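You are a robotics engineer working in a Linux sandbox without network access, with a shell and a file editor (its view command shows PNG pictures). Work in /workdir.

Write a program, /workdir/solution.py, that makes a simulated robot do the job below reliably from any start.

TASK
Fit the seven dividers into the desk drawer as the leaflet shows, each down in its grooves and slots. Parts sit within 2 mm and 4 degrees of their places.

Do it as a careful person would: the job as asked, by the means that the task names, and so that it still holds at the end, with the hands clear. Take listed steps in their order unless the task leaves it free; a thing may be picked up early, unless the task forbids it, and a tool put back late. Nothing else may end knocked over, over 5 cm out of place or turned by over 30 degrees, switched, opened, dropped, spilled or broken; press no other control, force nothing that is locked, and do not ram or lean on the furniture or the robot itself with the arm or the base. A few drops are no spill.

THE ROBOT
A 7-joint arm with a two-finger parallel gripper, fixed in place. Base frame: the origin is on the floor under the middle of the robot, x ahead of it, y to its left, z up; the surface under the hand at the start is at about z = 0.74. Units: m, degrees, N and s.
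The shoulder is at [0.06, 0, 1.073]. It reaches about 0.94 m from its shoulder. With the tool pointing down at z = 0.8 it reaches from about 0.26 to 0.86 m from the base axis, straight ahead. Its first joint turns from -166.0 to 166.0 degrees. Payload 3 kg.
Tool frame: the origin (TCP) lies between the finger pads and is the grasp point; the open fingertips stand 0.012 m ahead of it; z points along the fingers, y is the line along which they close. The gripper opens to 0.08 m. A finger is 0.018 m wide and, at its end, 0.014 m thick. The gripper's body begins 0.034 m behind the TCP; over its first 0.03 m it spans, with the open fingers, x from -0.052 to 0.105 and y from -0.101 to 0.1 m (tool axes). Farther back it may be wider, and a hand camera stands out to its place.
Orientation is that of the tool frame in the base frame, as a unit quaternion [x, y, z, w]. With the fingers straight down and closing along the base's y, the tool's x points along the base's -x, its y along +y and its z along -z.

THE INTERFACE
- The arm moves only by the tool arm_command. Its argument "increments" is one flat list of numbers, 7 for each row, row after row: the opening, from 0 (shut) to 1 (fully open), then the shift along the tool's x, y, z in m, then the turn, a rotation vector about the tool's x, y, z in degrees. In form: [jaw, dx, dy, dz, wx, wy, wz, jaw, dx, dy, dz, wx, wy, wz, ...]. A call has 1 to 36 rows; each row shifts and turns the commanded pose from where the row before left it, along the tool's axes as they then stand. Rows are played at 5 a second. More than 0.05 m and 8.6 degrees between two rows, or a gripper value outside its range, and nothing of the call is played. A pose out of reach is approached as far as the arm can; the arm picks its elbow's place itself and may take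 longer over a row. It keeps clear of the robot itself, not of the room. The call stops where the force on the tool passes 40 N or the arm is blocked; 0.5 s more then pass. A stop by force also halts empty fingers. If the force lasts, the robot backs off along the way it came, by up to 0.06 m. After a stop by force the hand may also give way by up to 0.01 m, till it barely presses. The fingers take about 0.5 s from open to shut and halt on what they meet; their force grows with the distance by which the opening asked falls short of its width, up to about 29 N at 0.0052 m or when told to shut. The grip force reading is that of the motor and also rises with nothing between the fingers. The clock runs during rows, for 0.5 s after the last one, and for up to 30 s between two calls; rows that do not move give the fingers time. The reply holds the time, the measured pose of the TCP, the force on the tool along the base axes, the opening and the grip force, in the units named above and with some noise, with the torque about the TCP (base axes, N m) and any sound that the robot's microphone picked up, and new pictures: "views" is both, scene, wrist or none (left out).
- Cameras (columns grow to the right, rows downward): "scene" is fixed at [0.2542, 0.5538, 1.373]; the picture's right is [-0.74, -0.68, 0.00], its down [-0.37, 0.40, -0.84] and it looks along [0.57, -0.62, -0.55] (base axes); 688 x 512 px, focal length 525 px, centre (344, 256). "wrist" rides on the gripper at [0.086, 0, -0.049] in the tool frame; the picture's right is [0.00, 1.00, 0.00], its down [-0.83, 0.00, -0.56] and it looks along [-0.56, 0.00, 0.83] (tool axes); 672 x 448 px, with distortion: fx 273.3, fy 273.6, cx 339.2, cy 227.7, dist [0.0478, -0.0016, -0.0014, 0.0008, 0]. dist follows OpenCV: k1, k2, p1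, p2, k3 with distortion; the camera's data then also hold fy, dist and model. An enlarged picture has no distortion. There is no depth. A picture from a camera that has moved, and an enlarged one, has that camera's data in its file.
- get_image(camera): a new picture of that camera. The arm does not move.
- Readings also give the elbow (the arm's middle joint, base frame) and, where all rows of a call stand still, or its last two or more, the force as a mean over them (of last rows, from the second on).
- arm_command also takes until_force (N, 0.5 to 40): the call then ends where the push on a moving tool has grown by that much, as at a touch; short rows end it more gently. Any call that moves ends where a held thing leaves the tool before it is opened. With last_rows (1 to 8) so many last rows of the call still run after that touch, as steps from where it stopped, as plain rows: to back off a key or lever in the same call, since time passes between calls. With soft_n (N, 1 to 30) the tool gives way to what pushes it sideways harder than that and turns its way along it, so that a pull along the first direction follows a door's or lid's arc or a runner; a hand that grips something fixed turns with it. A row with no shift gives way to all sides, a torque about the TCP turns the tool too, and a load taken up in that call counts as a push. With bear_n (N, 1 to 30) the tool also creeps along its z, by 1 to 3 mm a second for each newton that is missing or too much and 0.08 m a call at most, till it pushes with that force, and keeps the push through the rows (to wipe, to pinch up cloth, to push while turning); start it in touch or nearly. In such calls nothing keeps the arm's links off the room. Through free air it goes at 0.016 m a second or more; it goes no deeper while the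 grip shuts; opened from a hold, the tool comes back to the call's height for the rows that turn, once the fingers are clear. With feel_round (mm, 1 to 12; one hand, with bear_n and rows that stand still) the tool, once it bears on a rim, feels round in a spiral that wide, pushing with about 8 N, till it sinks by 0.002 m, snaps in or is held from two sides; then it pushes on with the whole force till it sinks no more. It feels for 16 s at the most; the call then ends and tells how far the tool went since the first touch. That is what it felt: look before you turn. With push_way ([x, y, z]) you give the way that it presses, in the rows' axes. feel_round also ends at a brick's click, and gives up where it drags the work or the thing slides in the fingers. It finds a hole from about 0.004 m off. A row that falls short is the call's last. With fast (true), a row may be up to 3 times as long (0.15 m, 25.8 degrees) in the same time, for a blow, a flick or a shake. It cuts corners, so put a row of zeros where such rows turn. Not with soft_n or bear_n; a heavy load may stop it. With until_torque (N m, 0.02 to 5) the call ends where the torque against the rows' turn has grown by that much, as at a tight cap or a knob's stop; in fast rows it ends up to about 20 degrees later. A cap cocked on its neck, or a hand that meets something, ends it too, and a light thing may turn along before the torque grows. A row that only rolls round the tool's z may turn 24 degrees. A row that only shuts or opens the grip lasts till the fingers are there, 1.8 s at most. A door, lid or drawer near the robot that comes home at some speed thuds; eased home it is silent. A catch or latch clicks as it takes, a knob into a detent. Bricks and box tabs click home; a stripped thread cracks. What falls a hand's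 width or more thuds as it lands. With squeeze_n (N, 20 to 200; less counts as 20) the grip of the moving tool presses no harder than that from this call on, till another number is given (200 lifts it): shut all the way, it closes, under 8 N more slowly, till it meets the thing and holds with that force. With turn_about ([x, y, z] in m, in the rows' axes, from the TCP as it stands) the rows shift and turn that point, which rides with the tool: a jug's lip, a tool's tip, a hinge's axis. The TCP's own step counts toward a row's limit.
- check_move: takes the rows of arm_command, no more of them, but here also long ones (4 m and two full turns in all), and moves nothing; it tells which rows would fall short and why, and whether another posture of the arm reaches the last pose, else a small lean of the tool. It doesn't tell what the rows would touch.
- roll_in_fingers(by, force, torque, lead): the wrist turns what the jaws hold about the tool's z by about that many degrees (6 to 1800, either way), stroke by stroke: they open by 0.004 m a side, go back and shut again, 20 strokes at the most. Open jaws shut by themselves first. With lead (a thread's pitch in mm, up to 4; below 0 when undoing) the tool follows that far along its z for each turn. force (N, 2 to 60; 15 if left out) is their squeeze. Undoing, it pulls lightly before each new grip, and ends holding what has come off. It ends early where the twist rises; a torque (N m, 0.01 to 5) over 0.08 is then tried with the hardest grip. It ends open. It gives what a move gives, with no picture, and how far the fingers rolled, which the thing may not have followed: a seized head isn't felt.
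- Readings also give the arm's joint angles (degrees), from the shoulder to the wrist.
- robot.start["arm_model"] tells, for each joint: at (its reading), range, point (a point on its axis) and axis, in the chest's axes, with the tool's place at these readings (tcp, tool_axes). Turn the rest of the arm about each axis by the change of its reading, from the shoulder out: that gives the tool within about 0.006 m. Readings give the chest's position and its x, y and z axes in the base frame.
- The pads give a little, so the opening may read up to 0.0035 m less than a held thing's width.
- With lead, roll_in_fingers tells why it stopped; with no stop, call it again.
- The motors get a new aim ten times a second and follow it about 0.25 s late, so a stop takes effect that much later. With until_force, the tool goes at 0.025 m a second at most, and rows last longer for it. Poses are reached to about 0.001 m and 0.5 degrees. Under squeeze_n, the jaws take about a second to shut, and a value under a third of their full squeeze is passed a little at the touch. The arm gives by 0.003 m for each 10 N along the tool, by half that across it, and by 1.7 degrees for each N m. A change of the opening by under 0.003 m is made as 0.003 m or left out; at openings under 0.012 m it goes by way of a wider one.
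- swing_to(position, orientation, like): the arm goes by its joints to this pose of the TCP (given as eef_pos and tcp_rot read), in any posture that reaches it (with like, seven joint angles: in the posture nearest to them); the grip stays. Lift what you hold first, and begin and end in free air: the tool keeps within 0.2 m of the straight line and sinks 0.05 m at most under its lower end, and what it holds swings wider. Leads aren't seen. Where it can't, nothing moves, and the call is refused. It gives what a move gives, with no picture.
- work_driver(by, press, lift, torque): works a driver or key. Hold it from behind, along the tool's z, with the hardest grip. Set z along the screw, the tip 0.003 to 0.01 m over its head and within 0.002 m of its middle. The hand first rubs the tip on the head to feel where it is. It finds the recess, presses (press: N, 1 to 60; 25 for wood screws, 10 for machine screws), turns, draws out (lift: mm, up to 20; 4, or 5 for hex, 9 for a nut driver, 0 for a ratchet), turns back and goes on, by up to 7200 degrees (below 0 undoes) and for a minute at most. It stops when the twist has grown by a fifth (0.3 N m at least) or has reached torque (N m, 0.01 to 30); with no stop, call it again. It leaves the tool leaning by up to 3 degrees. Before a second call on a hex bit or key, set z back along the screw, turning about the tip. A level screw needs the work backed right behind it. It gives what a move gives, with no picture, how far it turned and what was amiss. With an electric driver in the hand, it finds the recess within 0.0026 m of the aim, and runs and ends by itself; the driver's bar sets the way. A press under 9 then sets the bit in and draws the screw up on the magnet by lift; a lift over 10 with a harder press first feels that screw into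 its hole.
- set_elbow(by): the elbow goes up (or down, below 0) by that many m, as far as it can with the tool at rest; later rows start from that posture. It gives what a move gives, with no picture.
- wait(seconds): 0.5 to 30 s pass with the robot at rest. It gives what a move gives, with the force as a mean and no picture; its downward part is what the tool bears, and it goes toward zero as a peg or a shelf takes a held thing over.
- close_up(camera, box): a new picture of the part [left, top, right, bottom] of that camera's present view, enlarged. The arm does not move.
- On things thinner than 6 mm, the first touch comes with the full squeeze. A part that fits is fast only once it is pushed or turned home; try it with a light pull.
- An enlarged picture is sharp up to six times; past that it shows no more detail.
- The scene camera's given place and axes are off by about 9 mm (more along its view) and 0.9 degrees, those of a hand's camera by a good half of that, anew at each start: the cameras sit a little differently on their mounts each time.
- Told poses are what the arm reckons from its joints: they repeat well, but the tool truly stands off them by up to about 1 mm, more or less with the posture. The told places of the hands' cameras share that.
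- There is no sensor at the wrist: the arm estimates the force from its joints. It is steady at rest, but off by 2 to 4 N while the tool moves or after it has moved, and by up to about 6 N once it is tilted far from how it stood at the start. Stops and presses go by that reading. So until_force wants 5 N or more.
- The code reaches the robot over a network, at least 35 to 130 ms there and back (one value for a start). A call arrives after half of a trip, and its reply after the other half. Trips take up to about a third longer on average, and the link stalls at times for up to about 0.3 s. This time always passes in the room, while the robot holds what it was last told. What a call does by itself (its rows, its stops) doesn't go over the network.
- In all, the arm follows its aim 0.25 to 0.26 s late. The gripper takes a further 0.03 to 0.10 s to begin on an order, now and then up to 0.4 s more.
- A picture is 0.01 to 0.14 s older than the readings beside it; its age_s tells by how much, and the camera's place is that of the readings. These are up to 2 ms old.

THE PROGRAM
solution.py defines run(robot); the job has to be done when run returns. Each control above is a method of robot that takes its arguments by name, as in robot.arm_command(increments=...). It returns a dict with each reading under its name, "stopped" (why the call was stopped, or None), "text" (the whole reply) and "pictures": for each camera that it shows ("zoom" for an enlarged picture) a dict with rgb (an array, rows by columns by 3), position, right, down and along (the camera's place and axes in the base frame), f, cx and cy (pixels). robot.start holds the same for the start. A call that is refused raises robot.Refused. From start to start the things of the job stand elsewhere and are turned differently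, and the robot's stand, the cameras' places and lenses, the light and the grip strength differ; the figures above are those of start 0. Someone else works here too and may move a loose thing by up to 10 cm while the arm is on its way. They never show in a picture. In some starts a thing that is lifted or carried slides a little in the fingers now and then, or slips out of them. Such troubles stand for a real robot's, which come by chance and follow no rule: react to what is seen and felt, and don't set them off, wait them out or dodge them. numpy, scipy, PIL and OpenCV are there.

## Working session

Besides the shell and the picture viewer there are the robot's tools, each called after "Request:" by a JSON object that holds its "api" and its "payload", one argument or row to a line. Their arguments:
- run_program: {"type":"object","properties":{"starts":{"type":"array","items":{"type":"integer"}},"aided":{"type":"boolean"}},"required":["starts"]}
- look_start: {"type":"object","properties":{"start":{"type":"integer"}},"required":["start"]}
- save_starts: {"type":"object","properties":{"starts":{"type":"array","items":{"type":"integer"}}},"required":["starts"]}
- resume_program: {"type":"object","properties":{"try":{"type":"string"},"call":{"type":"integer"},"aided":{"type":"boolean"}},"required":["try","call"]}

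Start 0 reads:
t: 0.0
eef_pos: [0.4145, 0.1192, 1.028]
tcp_rot: [0.0, 1.0, 0.0, 0.0]
contact_force: [0.0, 0.0, 0.0]
torque: [0.0, 0.0, 0.0]
width: 0.08
grip_force: 0.0
joint angles: [18.6, -27.8, 0.0, 153.4, 0.0, 54.4, 18.6]
elbow: [-0.0109, -0.0238, 1.3911]
chest position: [-0.0001, 0.0001, 1.0731]
chest axes: [[1.0, 0.0, 0.0], [0.0, 1.0, 0.0], [0.0, 0.0, 1.0]]
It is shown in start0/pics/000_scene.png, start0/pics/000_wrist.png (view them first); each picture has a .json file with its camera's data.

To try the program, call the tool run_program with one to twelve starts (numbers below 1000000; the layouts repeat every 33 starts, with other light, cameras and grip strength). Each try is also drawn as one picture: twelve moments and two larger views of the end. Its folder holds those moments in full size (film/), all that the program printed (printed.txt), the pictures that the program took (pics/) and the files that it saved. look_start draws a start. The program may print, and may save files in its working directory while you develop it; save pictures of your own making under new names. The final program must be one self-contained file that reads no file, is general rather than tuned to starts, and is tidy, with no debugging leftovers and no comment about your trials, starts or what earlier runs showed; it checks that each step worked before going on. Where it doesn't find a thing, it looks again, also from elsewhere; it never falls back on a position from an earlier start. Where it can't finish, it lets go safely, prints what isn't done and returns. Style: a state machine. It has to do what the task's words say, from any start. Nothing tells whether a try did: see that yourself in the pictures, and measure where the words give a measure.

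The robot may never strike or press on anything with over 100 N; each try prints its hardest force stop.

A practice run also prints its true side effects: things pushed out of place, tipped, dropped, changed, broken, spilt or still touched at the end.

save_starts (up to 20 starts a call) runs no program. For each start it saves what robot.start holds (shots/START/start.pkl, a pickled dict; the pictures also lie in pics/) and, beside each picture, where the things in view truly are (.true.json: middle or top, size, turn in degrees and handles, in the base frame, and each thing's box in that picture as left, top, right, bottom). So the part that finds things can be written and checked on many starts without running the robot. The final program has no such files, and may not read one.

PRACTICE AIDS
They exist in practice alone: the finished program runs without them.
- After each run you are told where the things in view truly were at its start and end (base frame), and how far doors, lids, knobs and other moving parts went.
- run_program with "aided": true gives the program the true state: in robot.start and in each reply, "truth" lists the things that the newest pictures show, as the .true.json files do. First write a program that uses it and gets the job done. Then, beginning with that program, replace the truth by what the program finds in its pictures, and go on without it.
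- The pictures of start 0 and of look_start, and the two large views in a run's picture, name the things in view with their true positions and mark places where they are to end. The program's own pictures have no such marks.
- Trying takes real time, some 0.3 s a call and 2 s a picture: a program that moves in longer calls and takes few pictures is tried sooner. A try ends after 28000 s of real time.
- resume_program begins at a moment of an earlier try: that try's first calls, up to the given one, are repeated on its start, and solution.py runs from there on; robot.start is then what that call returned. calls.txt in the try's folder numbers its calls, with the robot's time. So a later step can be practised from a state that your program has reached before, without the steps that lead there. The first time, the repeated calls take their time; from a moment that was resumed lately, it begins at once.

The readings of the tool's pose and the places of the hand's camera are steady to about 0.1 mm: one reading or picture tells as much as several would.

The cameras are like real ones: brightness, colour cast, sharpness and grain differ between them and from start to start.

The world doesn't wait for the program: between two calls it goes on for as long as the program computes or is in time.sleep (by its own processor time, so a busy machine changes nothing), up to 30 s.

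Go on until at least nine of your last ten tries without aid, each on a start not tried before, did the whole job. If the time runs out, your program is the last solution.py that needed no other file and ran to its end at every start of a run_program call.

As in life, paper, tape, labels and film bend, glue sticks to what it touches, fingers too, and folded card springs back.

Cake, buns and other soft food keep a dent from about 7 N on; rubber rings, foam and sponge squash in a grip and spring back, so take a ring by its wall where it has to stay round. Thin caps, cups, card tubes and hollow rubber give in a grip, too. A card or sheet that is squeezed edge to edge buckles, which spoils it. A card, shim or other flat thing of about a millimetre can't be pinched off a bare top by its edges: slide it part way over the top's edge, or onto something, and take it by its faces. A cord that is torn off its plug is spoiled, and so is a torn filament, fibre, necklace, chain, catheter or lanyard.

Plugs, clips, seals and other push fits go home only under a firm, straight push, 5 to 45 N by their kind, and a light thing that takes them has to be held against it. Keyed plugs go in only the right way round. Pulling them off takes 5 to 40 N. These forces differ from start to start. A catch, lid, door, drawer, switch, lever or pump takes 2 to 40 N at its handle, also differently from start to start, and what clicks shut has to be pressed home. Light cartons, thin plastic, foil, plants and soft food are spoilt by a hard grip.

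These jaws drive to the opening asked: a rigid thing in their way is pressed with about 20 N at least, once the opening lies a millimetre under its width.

```bash
cd /workdir; ls -laR . | head -50; cat start0/pics/*.json; nproc; free -g; python3 -c "import cv2, scipy, numpy; print(cv2.__version__, scipy.__version__, numpy.__version__)"
```

```text
.:
total 16
drwxr-xr-x  4 agent agent 4096 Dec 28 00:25 .
drwxr-xr-x 22 root  root  4096 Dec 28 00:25 ..
drwxr-xr-x  2 agent agent 4096 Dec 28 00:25 pics
drwxr-xr-x  3 agent agent 4096 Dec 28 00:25 start0

./pics:
total 8
drwxr-xr-x 2 agent agent 4096 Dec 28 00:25 .
drwxr-xr-x 4 agent agent 4096 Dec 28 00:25 ..

./start0:
total 12
drwxr-xr-x 3 agent agent 4096 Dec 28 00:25 .
drwxr-xr-x 4 agent agent 4096 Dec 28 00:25 ..
drwxr-xr-x 2 agent agent 4096 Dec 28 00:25 pics

./start0/pics:
total 996
drwxr-xr-x 2 agent agent   4096 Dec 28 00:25 .
drwxr-xr-x 3 agent agent   4096 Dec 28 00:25 ..
-rw-r--r-- 1 agent agent    196 Jan  1  1970 000_scene.json
-rw-r--r-- 1 agent agent 591193 Jan  1  1970 000_scene.png
-rw-r--r-- 1 agent agent    275 Jan  1  1970 000_wrist.json
-rw-r--r-- 1 agent agent 409568 Jan  1  1970 000_wrist.png
{"position": [0.2542, 0.5538, 1.373], "right": [-0.7378, -0.675, 0.0], "down": [-0.368, 0.4023, -0.8383], "along": [0.5659, -0.6185, -0.5452], "f": 524.8, "cx": 344.0, "cy": 256.0, "age_s": 0.029}{"position": [0.3293, 0.1192, 1.0769], "right": [0.0011, 1.0, 0.0003], "down": [0.8264, -0.0012, 0.5631], "along": [0.5631, -0.0005, -0.8264], "f": 273.3, "cx": 339.2, "cy": 227.7, "fy": 273.6, "dist": [0.0478, -0.0016, -0.0014, 0.0008, 0], "model": "radial", "age_s": 0.019}2
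               total        used        free      shared  buff/cache   available
Mem:               3           0           3           0           0           3
Swap:              0           0           0
4.12.0 1.16.1 2.3.5
```

View /workdir/start0/pics/000_scene.png

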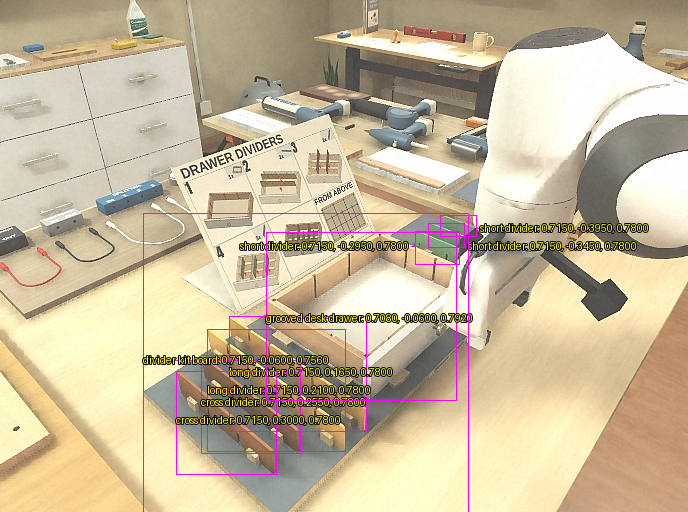

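View /workdir/start0/pics/000_wrist.png

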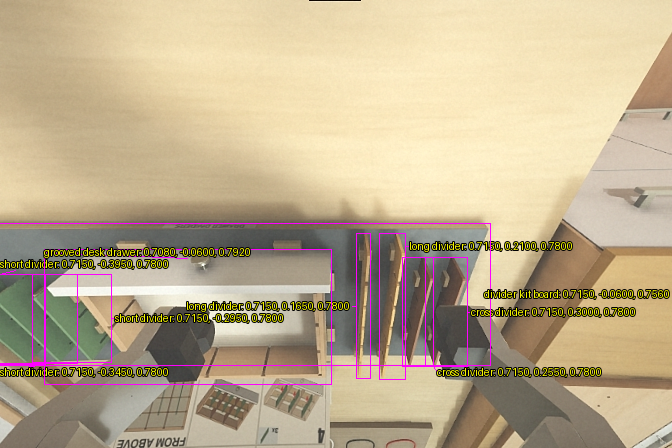

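Request:
{"api": "save_starts", "payload": {
  "starts": [0,1,2,3,4,5,6,7,8,9,10,11,12,13,14,15,16,17,18,19]
}}

```text
shots/0: start.pkl, pics/000_scene.true.json, pics/000_wrist.true.json
shots/1: start.pkl, pics/000_scene.true.json, pics/000_wrist.true.json
shots/2: start.pkl, pics/000_scene.true.json, pics/000_wrist.true.json
shots/3: start.pkl, pics/000_scene.true.json, pics/000_wrist.true.json
shots/4: start.pkl, pics/000_scene.true.json, pics/000_wrist.true.json
shots/5: start.pkl, pics/000_scene.true.json, pics/000_wrist.true.json
shots/6: start.pkl, pics/000_scene.true.json, pics/000_wrist.true.json
shots/7: start.pkl, pics/000_scene.true.json, pics/000_wrist.true.json
shots/8: start.pkl, pics/000_scene.true.json, pics/000_wrist.true.json
shots/9: start.pkl, pics/000_scene.true.json, pics/000_wrist.true.json
shots/10: start.pkl, pics/000_scene.true.json, pics/000_wrist.true.json
shots/11: start.pkl, pics/000_scene.true.json, pics/000_wrist.true.json
shots/12: start.pkl, pics/000_scene.true.json, pics/000_wrist.true.json
shots/13: start.pkl, pics/000_scene.true.json, pics/000_wrist.true.json
shots/14: start.pkl, pics/000_scene.true.json, pics/000_wrist.true.json
shots/15: start.pkl, pics/000_scene.true.json, pics/000_wrist.true.json
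shots/16: start.pkl, pics/000_scene.true.json, pics/000_wrist.true.json
shots/17: start.pkl, pics/000_scene.true.json, pics/000_wrist.true.json
shots/18: start.pkl, pics/000_scene.true.json, pics/000_wrist.true.json
shots/19: start.pkl, pics/000_scene.true.json, pics/000_wrist.true.json
```

```bash
cd /workdir; ls -R shots/0; cat shots/0/pics/000_scene.true.json; echo; python3 -c "
import pickle
d=pickle.load(open('shots/0/start.pkl','rb'))
for k,v in d.items():
    if k!='pictures': print(k, v)
for k,v in d['pictures'].items():
    print(k,{a:(b if a!='rgb' else b.shape) for a,b in v.items()})
"
```

```text
shots/0:
pics
start.pkl

shots/0/pics:
000_scene.json
000_scene.png
000_scene.true.json
000_wrist.json
000_wrist.png
000_wrist.true.json
{"time_s": 0.0, "things": [{"name": "long divider", "centre": [0.715, 0.165, 0.78], "size": [0.307, 0.004, 0.05], "yaw": 0.0, "tilt": 0, "foot_top_z": [0.755, 0.805], "box": [229, 316, 366, 431]}, {"name": "long divider", "centre": [0.715, 0.21, 0.78], "size": [0.307, 0.004, 0.05], "yaw": 0.0, "tilt": 0, "foot_top_z": [0.755, 0.805], "box": [207, 329, 345, 451]}, {"name": "cross divider", "centre": [0.715, 0.255, 0.78], "size": [0.217, 0.004, 0.05], "yaw": 0.0, "tilt": 0, "foot_top_z": [0.755, 0.805], "box": [201, 355, 300, 453]}, {"name": "cross divider", "centre": [0.715, 0.3, 0.78], "size": [0.217, 0.004, 0.05], "yaw": 0.0, "tilt": 0, "foot_top_z": [0.755, 0.805], "box": [176, 371, 276, 474]}, {"name": "short divider", "centre": [0.715, -0.295, 0.78], "size": [0.156, 0.004, 0.05], "yaw": 0.0, "tilt": 0, "foot_top_z": [0.755, 0.805], "box": [415, 231, 459, 264]}, {"name": "short divider", "centre": [0.715, -0.345, 0.78], "size": [0.156, 0.004, 0.05], "yaw": 0.0, "tilt": 0, "foot_top_z": [0.755, 0.805], "box": [428, 223, 464, 247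]}, {"name": "short divider", "centre": [0.715, -0.395, 0.78], "size": [0.156, 0.004, 0.05], "yaw": 0.0, "tilt": 0, "foot_top_z": [0.755, 0.805], "box": [440, 215, 476, 236]}, {"name": "grooved desk drawer", "centre": [0.708, -0.06, 0.792], "size": [0.348, 0.269, 0.074], "yaw": -90.0, "tilt": 0, "foot_top_z": [0.755, 0.829], "box": [266, 232, 456, 400]}, {"name": "divider kit board", "centre": [0.715, -0.06, 0.756], "size": [0.8, 0.32, 0.033], "yaw": -90.0, "tilt": 0, "foot_top_z": [0.74, 0.773], "box": [143, 213, 468, 512]}]}
stopped None
text t: 0.0
eef_pos: [0.4145, 0.1192, 1.028]
tcp_rot: [0.0, 1.0, 0.0, 0.0]
contact_force: [0.0, 0.0, 0.0]
torque: [0.0, 0.0, 0.0]
width: 0.08
grip_force: 0.0
joint angles: [18.6, -27.8, 0.0, 153.4, 0.0, 54.4, 18.6]
elbow: [-0.0109, -0.0238, 1.3911]
chest position: [-0.0001, 0.0001, 1.0731]
chest axes: [[1.0, 0.0, 0.0], [0.0, 1.0, 0.0], [0.0, 0.0, 1.0]]
t 0.0
eef_pos [0.4145, 0.1192, 1.028]
tcp_rot [0.0, 1.0, 0.0, 0.0]
contact_force [0.0, 0.0, 0.0]
torque [0.0, 0.0, 0.0]
width 0.08
grip_force 0.0
joint angles [18.6, -27.8, 0.0, 153.4, 0.0, 54.4, 18.6]
elbow [-0.0109, -0.0238, 1.3911]
chest position [-0.0001, 0.0001, 1.0731]
chest axes [[1.0, 0.0, 0.0], [0.0, 1.0, 0.0], [0.0, 0.0, 1.0]]
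arm_model {'at': [18.6, -27.81, 0.0, 153.37, 0.01, 54.43, 18.59], 'range': [[-164.0, 164.0], [-99.0, 99.0], [-164.0, 164.0], [6.0, 174.0], [-164.0, 164.0], [-33.0, 179.0], [-209.0, 119.0]], 'point': [[0.06, 0.0, 0.0], [0.06, 0.0, 0.0], [-0.0797, -0.047, 0.2795], [-0.0106, -0.0238, 0.318], [0.331, 0.0912, 0.1618], [0.331, 0.0912, 0.1618], [0.4144, 0.1193, 0.0548]], 'axis': [[0.0, 0.0, 1.0], [-0.319, 0.9478, 0.0], [-0.4422, -0.1488, 0.8845], [-0.3189, 0.9478, 0.0], [0.771, 0.2595, -0.5815], [-0.3188, 0.9478, 0.0002], [0.0001, 0.0002, -1.0]], 'slides': [False, False, False, False, False, False, False], 'tcp': [0.4144, 0.1193, -0.0452], 'tool_axes': [[-1.0, 0.0, -0.0001], [0.0, 1.0, 0.0002], [0.0001, 0.0002, -1.0]]}
scene {'position': array([0.2542, 0.5538, 1.373 ]), 'right': array([-0.7378, -0.675 ,  0.    ]), 'down': array([-0.368 ,  0.4023, -0.8383]), 'along': array([ 0.5659, -0.6185, -0.5452]), 'f': 524.8, 'cx': 344.0, 'cy': 256.0, 'age_s': 0.029, 'rgb': (512, 688, 3)}
wrist {'position': array([0.3293, 0.1192, 1.0769]), 'right': array([1.1e-03, 1.0e+00, 3.0e-04]), 'down': array([ 0.8264, -0.0012,  0.5631]), 'along': array([ 5.631e-01, -5.000e-04, -8.264e-01]), 'f': 273.3, 'cx': 339.2, 'cy': 227.7, 'fy': 273.6, 'dist': array([ 0.0478, -0.0016, -0.0014,  0.0008,  0.    ]), 'model': 'radial', 'age_s': 0.019, 'rgb': (448, 672, 3)}
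```

```bash
cd /workdir; python3 -c "
import pickle,json
for s in range(20):
    d=pickle.load(open(f'shots/{s}/start.pkl','rb'))
    print('---',s,d['eef_pos'],d['tcp_rot'],d['chest position'],d['pictures']['scene']['position'],d['pictures']['scene']['along'], d['pictures']['scene']['f'],d['pictures']['wrist']['f'])
    t=json.load(open(f'shots/{s}/pics/000_scene.true.json'))
    for th in t['things']:
        print('   ',th['name'],th['centre'],th['size'],th['yaw'],th['foot_top_z'])
" | head -150
python3 -c "
from PIL import Image
W=Image.new('RGB',(688*3,512*2))
for i in range(6):
    W.paste(Image.open(f'/workdir/shots/{i}/pics/000_scene.png'),(688*(i%3),512*(i//3)))
W.save('/tmp/m.png')
"
```

```text
--- 0 [0.4145, 0.1192, 1.028] [0.0, 1.0, 0.0, 0.0] [-0.0001, 0.0001, 1.0731] [0.2542 0.5538 1.373 ] [ 0.5659 -0.6185 -0.5452] 524.8 273.3
    long divider [0.715, 0.165, 0.78] [0.307, 0.004, 0.05] 0.0 [0.755, 0.805]
    long divider [0.715, 0.21, 0.78] [0.307, 0.004, 0.05] 0.0 [0.755, 0.805]
    cross divider [0.715, 0.255, 0.78] [0.217, 0.004, 0.05] 0.0 [0.755, 0.805]
    cross divider [0.715, 0.3, 0.78] [0.217, 0.004, 0.05] 0.0 [0.755, 0.805]
    short divider [0.715, -0.295, 0.78] [0.156, 0.004, 0.05] 0.0 [0.755, 0.805]
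    short divider [0.715, -0.345, 0.78] [0.156, 0.004, 0.05] 0.0 [0.755, 0.805]
    short divider [0.715, -0.395, 0.78] [0.156, 0.004, 0.05] 0.0 [0.755, 0.805]
    grooved desk drawer [0.708, -0.06, 0.792] [0.348, 0.269, 0.074] -90.0 [0.755, 0.829]
    divider kit board [0.715, -0.06, 0.756] [0.8, 0.32, 0.033] -90.0 [0.74, 0.773]
--- 1 [0.2455, 0.4604, 1.085] [0.001, 1.0, 0.0, 0.0] [-0.0, 0.0001, 1.073] [0.0947 0.3361 2.1586] [ 0.4821  0.0794 -0.8725] 290.2 273.3
    long divider [0.283, 0.728, 0.78] [0.307, 0.004, 0.05] 45.0 [0.755, 0.805]
    long divider [0.251, 0.76, 0.78] [0.307, 0.004, 0.05] 45.0 [0.755, 0.805]
    cross divider [0.219, 0.792, 0.78] [0.217, 0.004, 0.05] 45.0 [0.755, 0.805]
    cross divider [0.188, 0.824, 0.78] [0.217, 0.004, 0.05] 45.0 [0.755, 0.805]
    short divider [0.608, 0.403, 0.78] [0.156, 0.004, 0.05] 45.0 [0.755, 0.805]
    short divider [0.644, 0.368, 0.78] [0.156, 0.004, 0.05] 45.0 [0.755, 0.805]
    short divider [0.679, 0.332, 0.78] [0.156, 0.004, 0.05] 45.0 [0.755, 0.805]
    grooved desk drawer [0.437, 0.564, 0.792] [0.348, 0.269, 0.074] -45.0 [0.755, 0.829]
    divider kit board [0.442, 0.569, 0.756] [0.8, 0.32, 0.033] -45.0 [0.74, 0.773]
--- 2 [0.4746, 0.052, 1.0114] [-0.001, 1.0, 0.0, -0.001] [0.0, -0.0003, 1.073] [-0.3867  0.5219  1.1854] [ 0.9283 -0.0102 -0.3718] 527.1 273.3
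    long divider [0.283, 0.728, 0.78] [0.307, 0.004, 0.05] 45.0 [0.755, 0.805]
    long divider [0.251, 0.76, 0.78] [0.307, 0.004, 0.05] 45.0 [0.755, 0.805]
    cross divider [0.219, 0.792, 0.78] [0.217, 0.004, 0.05] 45.0 [0.755, 0.805]
    cross divider [0.187, 0.824, 0.78] [0.217, 0.004, 0.05] 45.0 [0.755, 0.805]
    short divider [0.608, 0.403, 0.78] [0.156, 0.004, 0.05] 45.0 [0.755, 0.805]
    short divider [0.643, 0.368, 0.78] [0.156, 0.004, 0.05] 45.0 [0.755, 0.805]
    short divider [0.679, 0.332, 0.78] [0.156, 0.004, 0.05] 45.0 [0.755, 0.805]Traceback (most recent call last):
  File "<string>", line 8, in <module>
    print('   ',th['name'],th['centre'],th['size'],th['yaw'],th['foot_top_z'])
                                        ~~^^^^^^^^
KeyError: 'size'
```

View /tmp/m.png

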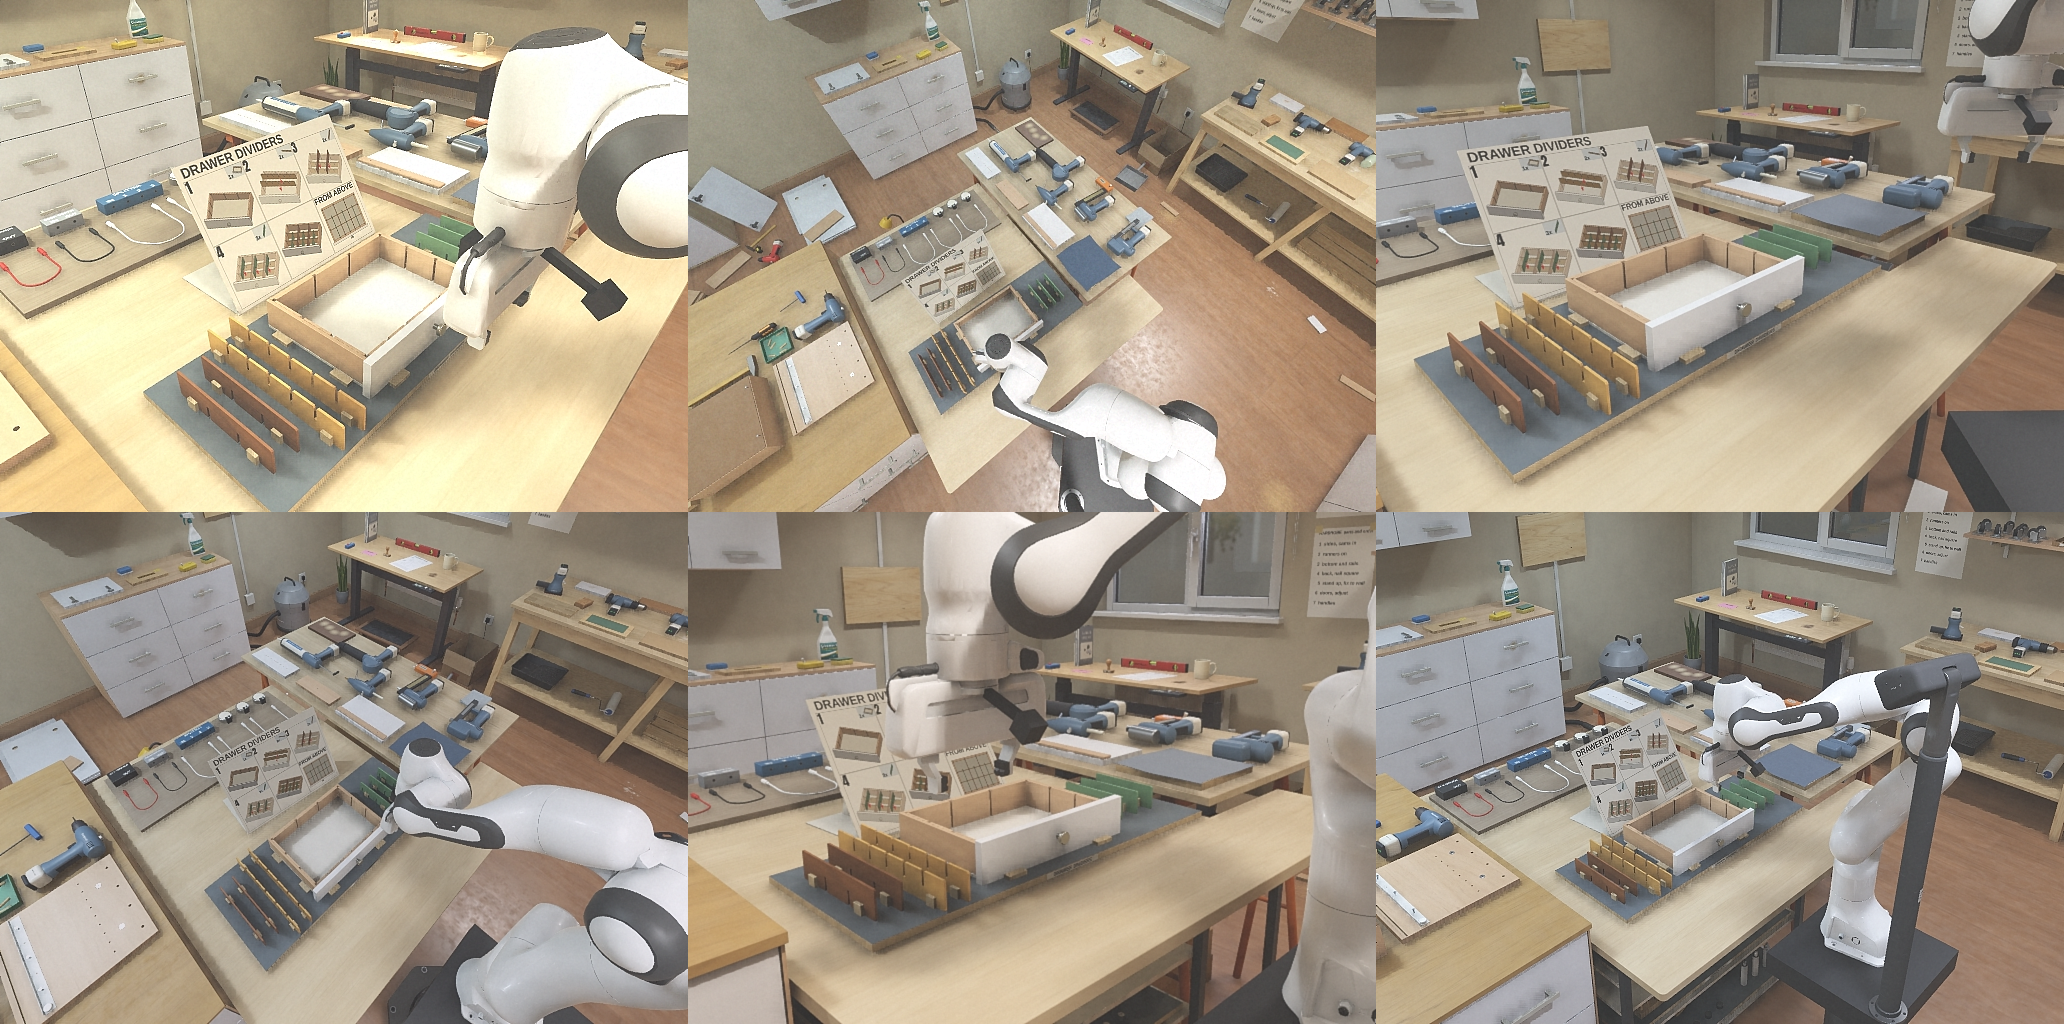

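Request:
{"api": "save_starts", "payload": {
  "starts": [20,21,22,23,24,25,26,27,28,29,30,31,32,33,34,35]
}}

```text
shots/20: start.pkl, pics/000_scene.true.json, pics/000_wrist.true.json
shots/21: start.pkl, pics/000_scene.true.json, pics/000_wrist.true.json
shots/22: start.pkl, pics/000_scene.true.json, pics/000_wrist.true.json
shots/23: start.pkl, pics/000_scene.true.json, pics/000_wrist.true.json
shots/24: start.pkl, pics/000_scene.true.json, pics/000_wrist.true.json
shots/25: start.pkl, pics/000_scene.true.json, pics/000_wrist.true.json
shots/26: start.pkl, pics/000_scene.true.json, pics/000_wrist.true.json
shots/27: start.pkl, pics/000_scene.true.json, pics/000_wrist.true.json
shots/28: start.pkl, pics/000_scene.true.json, pics/000_wrist.true.json
shots/29: start.pkl, pics/000_scene.true.json, pics/000_wrist.true.json
shots/30: start.pkl, pics/000_scene.true.json, pics/000_wrist.true.json
shots/31: start.pkl, pics/000_scene.true.json, pics/000_wrist.true.json
shots/32: start.pkl, pics/000_scene.true.json, pics/000_wrist.true.json
shots/33: start.pkl, pics/000_scene.true.json, pics/000_wrist.true.json
shots/34: start.pkl, pics/000_scene.true.json, pics/000_wrist.true.json
shots/35: start.pkl, pics/000_scene.true.json, pics/000_wrist.true.json
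```

```bash
cd /workdir; cat > /tmp/lst.py <<'E'
import pickle,json,numpy as np
for s in range(36):
    d=pickle.load(open(f'shots/{s}/start.pkl','rb'))
    ths={}
    for cam in ('scene','wrist'):
        t=json.load(open(f'shots/{s}/pics/000_{cam}.true.json'))
        for th in t['things']:
            ths[(th['name'],str(th.get('centre',th.get('top'))))]=th
    names=set(k[0] for k in ths)
    b=[t for t in ths.values() if t['name']=='divider kit board']
    print(s,d['eef_pos'],d['chest position'][2],'cam',d['pictures']['scene']['position'],round(d['pictures']['scene']['f']), d['pictures']['scene']['rgb'].shape,'board',[(x.get('centre'),x.get('yaw')) for x in b], len(ths), names-{'long divider','cross divider','short divider','grooved desk drawer','divider kit board'})
    if b and 'yaw' in b[0]:
        c=np.array(b[0]['centre']);a=np.radians(b[0]['yaw']+90)
        R=np.array([[np.cos(a),np.sin(a)],[-np.sin(a),np.cos(a)]])
        print('     ',[(t['name'][:2],*np.round(R@(np.array(t['centre'])-c)[:2]*1000).astype(int).tolist(),round(t.get('yaw',0)-b[0]['yaw']-90,1)) for t in ths.values() if 'centre' in t and t['name']!='divider kit board'])
E
python3 /tmp/lst.py; cat shots/2/pics/000_scene.true.json
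```

```text
0 [0.4145, 0.1192, 1.028] 1.0731 cam [0.2542 0.5538 1.373 ] 525 (512, 688, 3) board [([0.715, -0.06, 0.756], -90.0)] 9 set()
      [('lo', 0, 225, 0.0), ('lo', 0, 270, 0.0), ('cr', 0, 315, 0.0), ('cr', 0, 360, 0.0), ('sh', 0, -235, 0.0), ('sh', 0, -285, 0.0), ('sh', 0, -335, 0.0), ('gr', -7, 0, -90.0)]
1 [0.2455, 0.4604, 1.085] 1.073 cam [0.0947 0.3361 2.1586] 290 (512, 688, 3) board [([0.442, 0.569, 0.756], -45.0)] 9 set()
      [('lo', 0, 225, 0.0), ('lo', 0, 270, 0.0), ('cr', 0, 315, 0.0), ('cr', 1, 360, 0.0), ('sh', 0, -235, 0.0), ('sh', 1, -285, 0.0), ('sh', 0, -335, 0.0), ('gr', -7, 0, -90.0)]
2 [0.4746, 0.052, 1.0114] 1.073 cam [-0.3867  0.5219  1.1854] 527 (512, 688, 3) board [] 9 {'stool seat board', 'seat cover'}
3 [0.4661, -0.1204, 1.0157] 1.0731 cam [0.2256 0.3834 1.8468] 352 (512, 688, 3) board [([0.665, -0.01, 0.756], -90.0)] 9 set()
      [('lo', 0, 225, 0.0), ('lo', 0, 270, 0.0), ('cr', 0, 315, 0.0), ('cr', 0, 360, 0.0), ('sh', 0, -235, 0.0), ('sh', 0, -285, 0.0), ('sh', 0, -335, 0.0), ('gr', -7, 0, -90.0)]
4 [0.383, 0.2983, 1.0204] 1.073 cam [-0.2194  0.7869  1.2254] 703 (512, 688, 3) board [] 7 set()
5 [0.3958, 0.1092, 1.1137] 1.0731 cam [-0.6384  1.2966  2.0198] 703 (512, 688, 3) board [] 8 set()
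6 [0.51, -0.0901, 1.0203] 1.0731 cam [0.1343 0.5703 2.1026] 447 (512, 688, 3) board [([0.665, -0.01, 0.756], -90.0)] 9 set()
      [('lo', 0, 225, 0.0), ('lo', 0, 270, 0.0), ('cr', 0, 315, 0.0), ('cr', 0, 360, 0.0), ('sh', 0, -235, 0.0), ('sh', 0, -285, 0.0), ('sh', 0, -335, 0.0), ('gr', -7, 0, -90.0)]
7 [0.427, -0.0079, 1.0153] 1.0732 cam [ 0.4071 -0.4927  1.3038] 294 (512, 688, 3) board [([0.665, 0.04, 0.756], -90.0)] 9 set()
      [('lo', 0, 225, 0.0), ('lo', 0, 270, 0.0), ('cr', 0, 315, 0.0), ('cr', 0, 360, 0.0), ('sh', 0, -235, 0.0), ('sh', 0, -285, 0.0), ('sh', 0, -335, 0.0), ('gr', -7, 0, -90.0)]
8 [0.4192, 0.2442, 1.042] 1.073 cam [-0.4278  1.2718  1.5064] 703 (512, 688, 3) board [([0.548, 0.534, 0.756], -45.0)] 9 set()
      [('lo', 0, 225, 0.0), ('lo', 0, 270, 0.0), ('cr', 0, 315, 0.0), ('cr', -1, 360, 0.0), ('sh', 0, -235, 0.0), ('sh', 0, -286, 0.0), ('sh', 0, -335, 0.0), ('gr', -7, 0, -90.0)]
9 [0.3639, -0.1903, 1.028] 1.0729 cam [ 0.4045 -0.4936  1.3014] 268 (512, 688, 3) board [([0.665, -0.01, 0.756], -90.0)] 9 set()
      [('lo', 0, 225, 0.0), ('lo', 0, 270, 0.0), ('cr', 0, 315, 0.0), ('cr', 0, 360, 0.0), ('sh', 0, -235, 0.0), ('sh', 0, -285, 0.0), ('sh', 0, -335, 0.0), ('gr', -7, 0, -90.0)]
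10 [0.3993, -0.2755, 1.0498] 1.073 cam [0.1296 0.8542 1.6203] 635 (512, 688, 3) board [] 8 set()
11 [0.1585, 0.4269, 1.0408] 1.0731 cam [-0.2442  0.3189  2.1618] 445 (512, 688, 3) board [] 8 set()
12 [0.0513, 0.5369, 1.011] 1.0731 cam [-0.0169  0.5308  2.0062] 340 (512, 688, 3) board [] 7 set()
13 [0.4729, 0.1081, 1.024] 1.073 cam [-0.4088  0.6446  1.7482] 563 (512, 688, 3) board [] 7 set()
14 [0.4875, 0.0188, 1.0181] 1.0731 cam [-0.317   2.537   1.6878] 703 (512, 688, 3) board [([0.665, 0.09, 0.756], -90.0)] 9 set()
      [('lo', 0, 225, 0.0), ('lo', 0, 270, 0.0), ('cr', 0, 315, 0.0), ('cr', 0, 360, 0.0), ('sh', 0, -235, 0.0), ('sh', 0, -285, 0.0), ('sh', 0, -335, 0.0), ('gr', -7, 0, -90.0)]
15 [0.4005, 0.09, 1.0826] 1.0728 cam [-0.6426  0.5831  2.2856] 583 (512, 688, 3) board [] 7 set()
16 [0.5194, 0.0704, 1.0594] 1.0731 cam [0.1946 0.2548 2.0296] 314 (512, 688, 3) board [([0.665, 0.09, 0.756], -90.0)] 9 set()
      [('lo', 0, 225, 0.0), ('lo', 0, 270, 0.0), ('cr', 0, 315, 0.0), ('cr', 0, 360, 0.0), ('sh', 0, -235, 0.0), ('sh', 0, -285, 0.0), ('sh', 0, -335, 0.0), ('gr', -7, 0, -90.0)]
17 [0.3764, 0.3064, 1.0984] 1.0729 cam [-0.7262  0.291   2.1957] 629 (512, 688, 3) board [([0.513, 0.498, 0.756], -45.0)] 9 set()
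      [('lo', 1, 226, 0.0), ('lo', 0, 270, 0.0), ('cr', 0, 315, 0.0), ('cr', 0, 361, 0.0), ('sh', 0, -235, 0.0), ('sh', 0, -284, 0.0), ('sh', 0, -335, 0.0), ('gr', -8, 1, -90.0)]
18 [0.4663, 0.2543, 1.064] 1.0731 cam [-1.3439  1.011   2.1312] 703 (512, 688, 3) board [([0.442, 0.569, 0.756], -45.0)] 9 set()
      [('lo', 0, 225, 0.0), ('lo', 0, 270, 0.0), ('cr', 0, 315, 0.0), ('cr', 0, 361, 0.0), ('sh', 0, -235, 0.0), ('sh', 0, -284, 0.0), ('sh', 0, -335, 0.0), ('gr', -7, 0, -90.0)]
19 [0.4651, -0.2121, 1.0339] 1.0731 cam [-0.253   1.0921  1.769 ] 703 (512, 688, 3) board [([0.665, -0.01, 0.756], -90.0)] 9 set()
      [('lo', 0, 225, 0.0), ('lo', 0, 270, 0.0), ('cr', 0, 315, 0.0), ('cr', 0, 360, 0.0), ('sh', 0, -235, 0.0), ('sh', 0, -285, 0.0), ('sh', 0, -335, 0.0), ('gr', -7, 0, -90.0)]
20 [0.3675, 0.1533, 1.0243] 1.0729 cam [0.2227 0.6189 1.1138] 617 (512, 688, 3) board [] 8 set()
21 [0.4306, 0.0402, 1.0357] 1.0729 cam [0.3217 0.3658 1.9118] 338 (512, 688, 3) board [([0.665, -0.06, 0.756], -90.0)] 9 set()
      [('lo', 0, 225, 0.0), ('lo', 0, 270, 0.0), ('cr', 0, 315, 0.0), ('cr', 0, 360, 0.0), ('sh', 0, -235, 0.0), ('sh', 0, -285, 0.0), ('sh', 0, -335, 0.0), ('gr', -7, 0, -90.0)]
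22 [0.102, 0.4432, 1.1007] 1.0732 cam [ 0.1738 -0.0519  2.1359] 385 (512, 688, 3) board [] 7 set()
23 [0.4635, -0.2099, 1.1152] 1.0731 cam [0.2598 0.4332 1.63  ] 405 (512, 688, 3) board [] 8 set()
24 [0.422, 0.1771, 1.0769] 1.0729 cam [-1.033   1.9434  1.9988] 703 (512, 688, 3) board [([0.665, 0.09, 0.756], -90.0)] 9 set()
      [('lo', 0, 225, 0.0), ('lo', 0, 270, 0.0), ('cr', 0, 315, 0.0), ('cr', 0, 360, 0.0), ('sh', 0, -235, 0.0), ('sh', 0, -285, 0.0), ('sh', 0, -335, 0.0), ('gr', -7, 0, -90.0)]
25 [0.3915, 0.0394, 1.1029] 1.073 cam [-0.2399  0.5077  1.2062] 543 (512, 688, 3) board [] 7 set()
26 [0.4716, -0.0056, 1.0525] 1.0731 cam [0.1117 1.5164 1.1875] 703 (512, 688, 3) board [([0.665, -0.01, 0.756], -90.0)] 9 set()
      [('lo', 0, 225, 0.0), ('lo', 0, 270, 0.0), ('cr', 0, 315, 0.0), ('cr', 0, 360, 0.0), ('sh', 0, -235, 0.0), ('sh', 0, -285, 0.0), ('sh', 0, -335, 0.0), ('gr', -7, 0, -90.0)]
27 [0.3745, -0.2506, 1.1013] 1.073 cam [ 0.3968 -0.6406  1.4635] 264 (512, 688, 3) board [] 7 set()
28 [0.4608, 0.2621, 1.057] 1.0729 cam [0.5501 0.9588 1.1605] 611 (512, 688, 3) board [([0.665, 0.04, 0.756], -90.0)] 9 set()
      [('lo', 0, 225, 0.0), ('lo', 0, 270, 0.0), ('cr', 0, 315, 0.0), ('cr', 0, 360, 0.0), ('sh', 0, -235, 0.0), ('sh', 0, -285, 0.0), ('sh', 0, -335, 0.0), ('gr', -7, 0, -90.0)]
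29 [0.4459, 0.2348, 1.0766] 1.0728 cam [-0.4988  0.5771  1.4246] 703 (512, 688, 3) board [([0.583, 0.428, 0.756], -45.0)] 9 set()
      [('lo', 0, 225, 0.0), ('lo', 1, 269, 0.0), ('cr', 0, 314, 0.0), ('cr', 0, 359, 0.0), ('sh', 0, -236, 0.0), ('sh', 0, -286, 0.0), ('sh', 0, -335, 0.0), ('gr', -8, -1, -90.0)]
30 [0.4491, -0.1831, 1.0129] 1.073 cam [0.1936 0.0958 2.029 ] 314 (512, 688, 3) board [([0.665, -0.06, 0.756], -90.0)] 9 set()
      [('lo', 0, 225, 0.0), ('lo', 0, 270, 0.0), ('cr', 0, 315, 0.0), ('cr', 0, 360, 0.0), ('sh', 0, -235, 0.0), ('sh', 0, -285, 0.0), ('sh', 0, -335, 0.0), ('gr', -7, 0, -90.0)]
31 [0.1559, 0.5075, 1.09] 1.073 cam [0.223  0.5018 1.4591] 287 (512, 688, 3) board [] 7 set()
32 [0.4013, 0.0851, 1.0673] 1.0731 cam [0.0853 1.3881 1.6878] 703 (512, 688, 3) board [([0.665, -0.01, 0.756], -90.0)] 9 set()
      [('lo', 0, 225, 0.0), ('lo', 0, 270, 0.0), ('cr', 0, 315, 0.0), ('cr', 0, 360, 0.0), ('sh', 0, -235, 0.0), ('sh', 0, -285, 0.0), ('sh', 0, -335, 0.0), ('gr', -7, 0, -90.0)]
33 [0.4662, -0.028, 1.0185] 1.0729 cam [-0.0306  1.8113  1.6902] 703 (512, 688, 3) board [([0.715, -0.06, 0.756], -90.0)] 9 set()
      [('lo', 0, 225, 0.0), ('lo', 0, 270, 0.0), ('cr', 0, 315, 0.0), ('cr', 0, 360, 0.0), ('sh', 0, -235, 0.0), ('sh', 0, -285, 0.0), ('sh', 0, -335, 0.0), ('gr', -7, 0, -90.0)]
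34 [0.3992, 0.392, 1.0151] 1.0729 cam [-0.725   0.2784  2.2912] 601 (512, 688, 3) board [([0.442, 0.569, 0.756], -45.0)] 9 set()
      [('lo', 0, 225, 0.0), ('lo', 0, 270, 0.0), ('cr', 0, 315, 0.0), ('cr', 1, 360, 0.0), ('sh', 0, -235, 0.0), ('sh', 1, -285, 0.0), ('sh', 0, -335, 0.0), ('gr', -7, 0, -90.0)]
35 [0.1729, 0.3714, 1.0258] 1.073 cam [-0.301   0.4187  2.2326] 433 (512, 688, 3) board [([0.442, 0.569, 0.756], -45.0)] 9 set()
      [('lo', 0, 225, 0.0), ('lo', 0, 270, 0.0), ('cr', 0, 315, 0.0), ('cr', 1, 360, 0.0), ('sh', 0, -235, 0.0), ('sh', 1, -285, 0.0), ('sh', 0, -335, 0.0), ('gr', -7, 0, -90.0)]
{"time_s": 0.0, "things": [{"name": "long divider", "centre": [0.283, 0.728, 0.78], "size": [0.307, 0.004, 0.05], "yaw": 45.0, "tilt": 0, "foot_top_z": [0.755, 0.805], "box": [146, 292, 264, 399]}, {"name": "long divider", "centre": [0.251, 0.76, 0.78], "size": [0.307, 0.004, 0.05], "yaw": 45.0, "tilt": 0, "foot_top_z": [0.755, 0.805], "box": [119, 301, 235, 415]}, {"name": "cross divider", "centre": [0.219, 0.792, 0.78], "size": [0.217, 0.004, 0.05], "yaw": 45.0, "tilt": 0, "foot_top_z": [0.755, 0.805], "box": [103, 321, 184, 416]}, {"name": "cross divider", "centre": [0.187, 0.824, 0.78], "size": [0.217, 0.004, 0.05], "yaw": 45.0, "tilt": 0, "foot_top_z": [0.755, 0.805], "box": [71, 332, 150, 434]}, {"name": "short divider", "centre": [0.608, 0.403, 0.78], "size": [0.156, 0.004, 0.05], "yaw": 45.0, "tilt": 0, "foot_top_z": [0.755, 0.805], "box": [367, 235, 428, 260]}, {"name": "short divider", "centre": [0.643, 0.368, 0.78], "size": [0.156, 0.004, 0.05], "yaw": 45.0, "tilt": 0, "foot_top_z": [0.755, 0.805], "box": [382, 229, 443, 270]}, {"name": "short divider", "centre": [0.679, 0.332, 0.78], "size": [0.156, 0.004, 0.05], "yaw": 45.0, "tilt": 0, "foot_top_z": [0.755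, 0.805], "box": [397, 224, 457, 263]}, {"name": "seat cover", "centre": [0.835, 0.172, 0.798], "corners": [[0.845, 0.338, 0.799], [0.667, 0.166, 0.799], [0.826, -0.003, 0.799], [1.005, 0.169, 0.799]], "top_z": 0.799, "own_corners": [[0.826, -0.003, 0.799], [1.005, 0.169, 0.799], [0.845, 0.338, 0.799], [0.667, 0.166, 0.799]], "lies_open": 1.0, "box": [414, 193, 553, 236]}, {"name": "stool seat board", "centre": [0.834, 0.17, 0.789], "size": [0.24, 0.22, 0.018], "yaw": 45.0, "tilt": 0, "foot_top_z": [0.78, 0.798], "box": [415, 212, 549, 243]}]}
```

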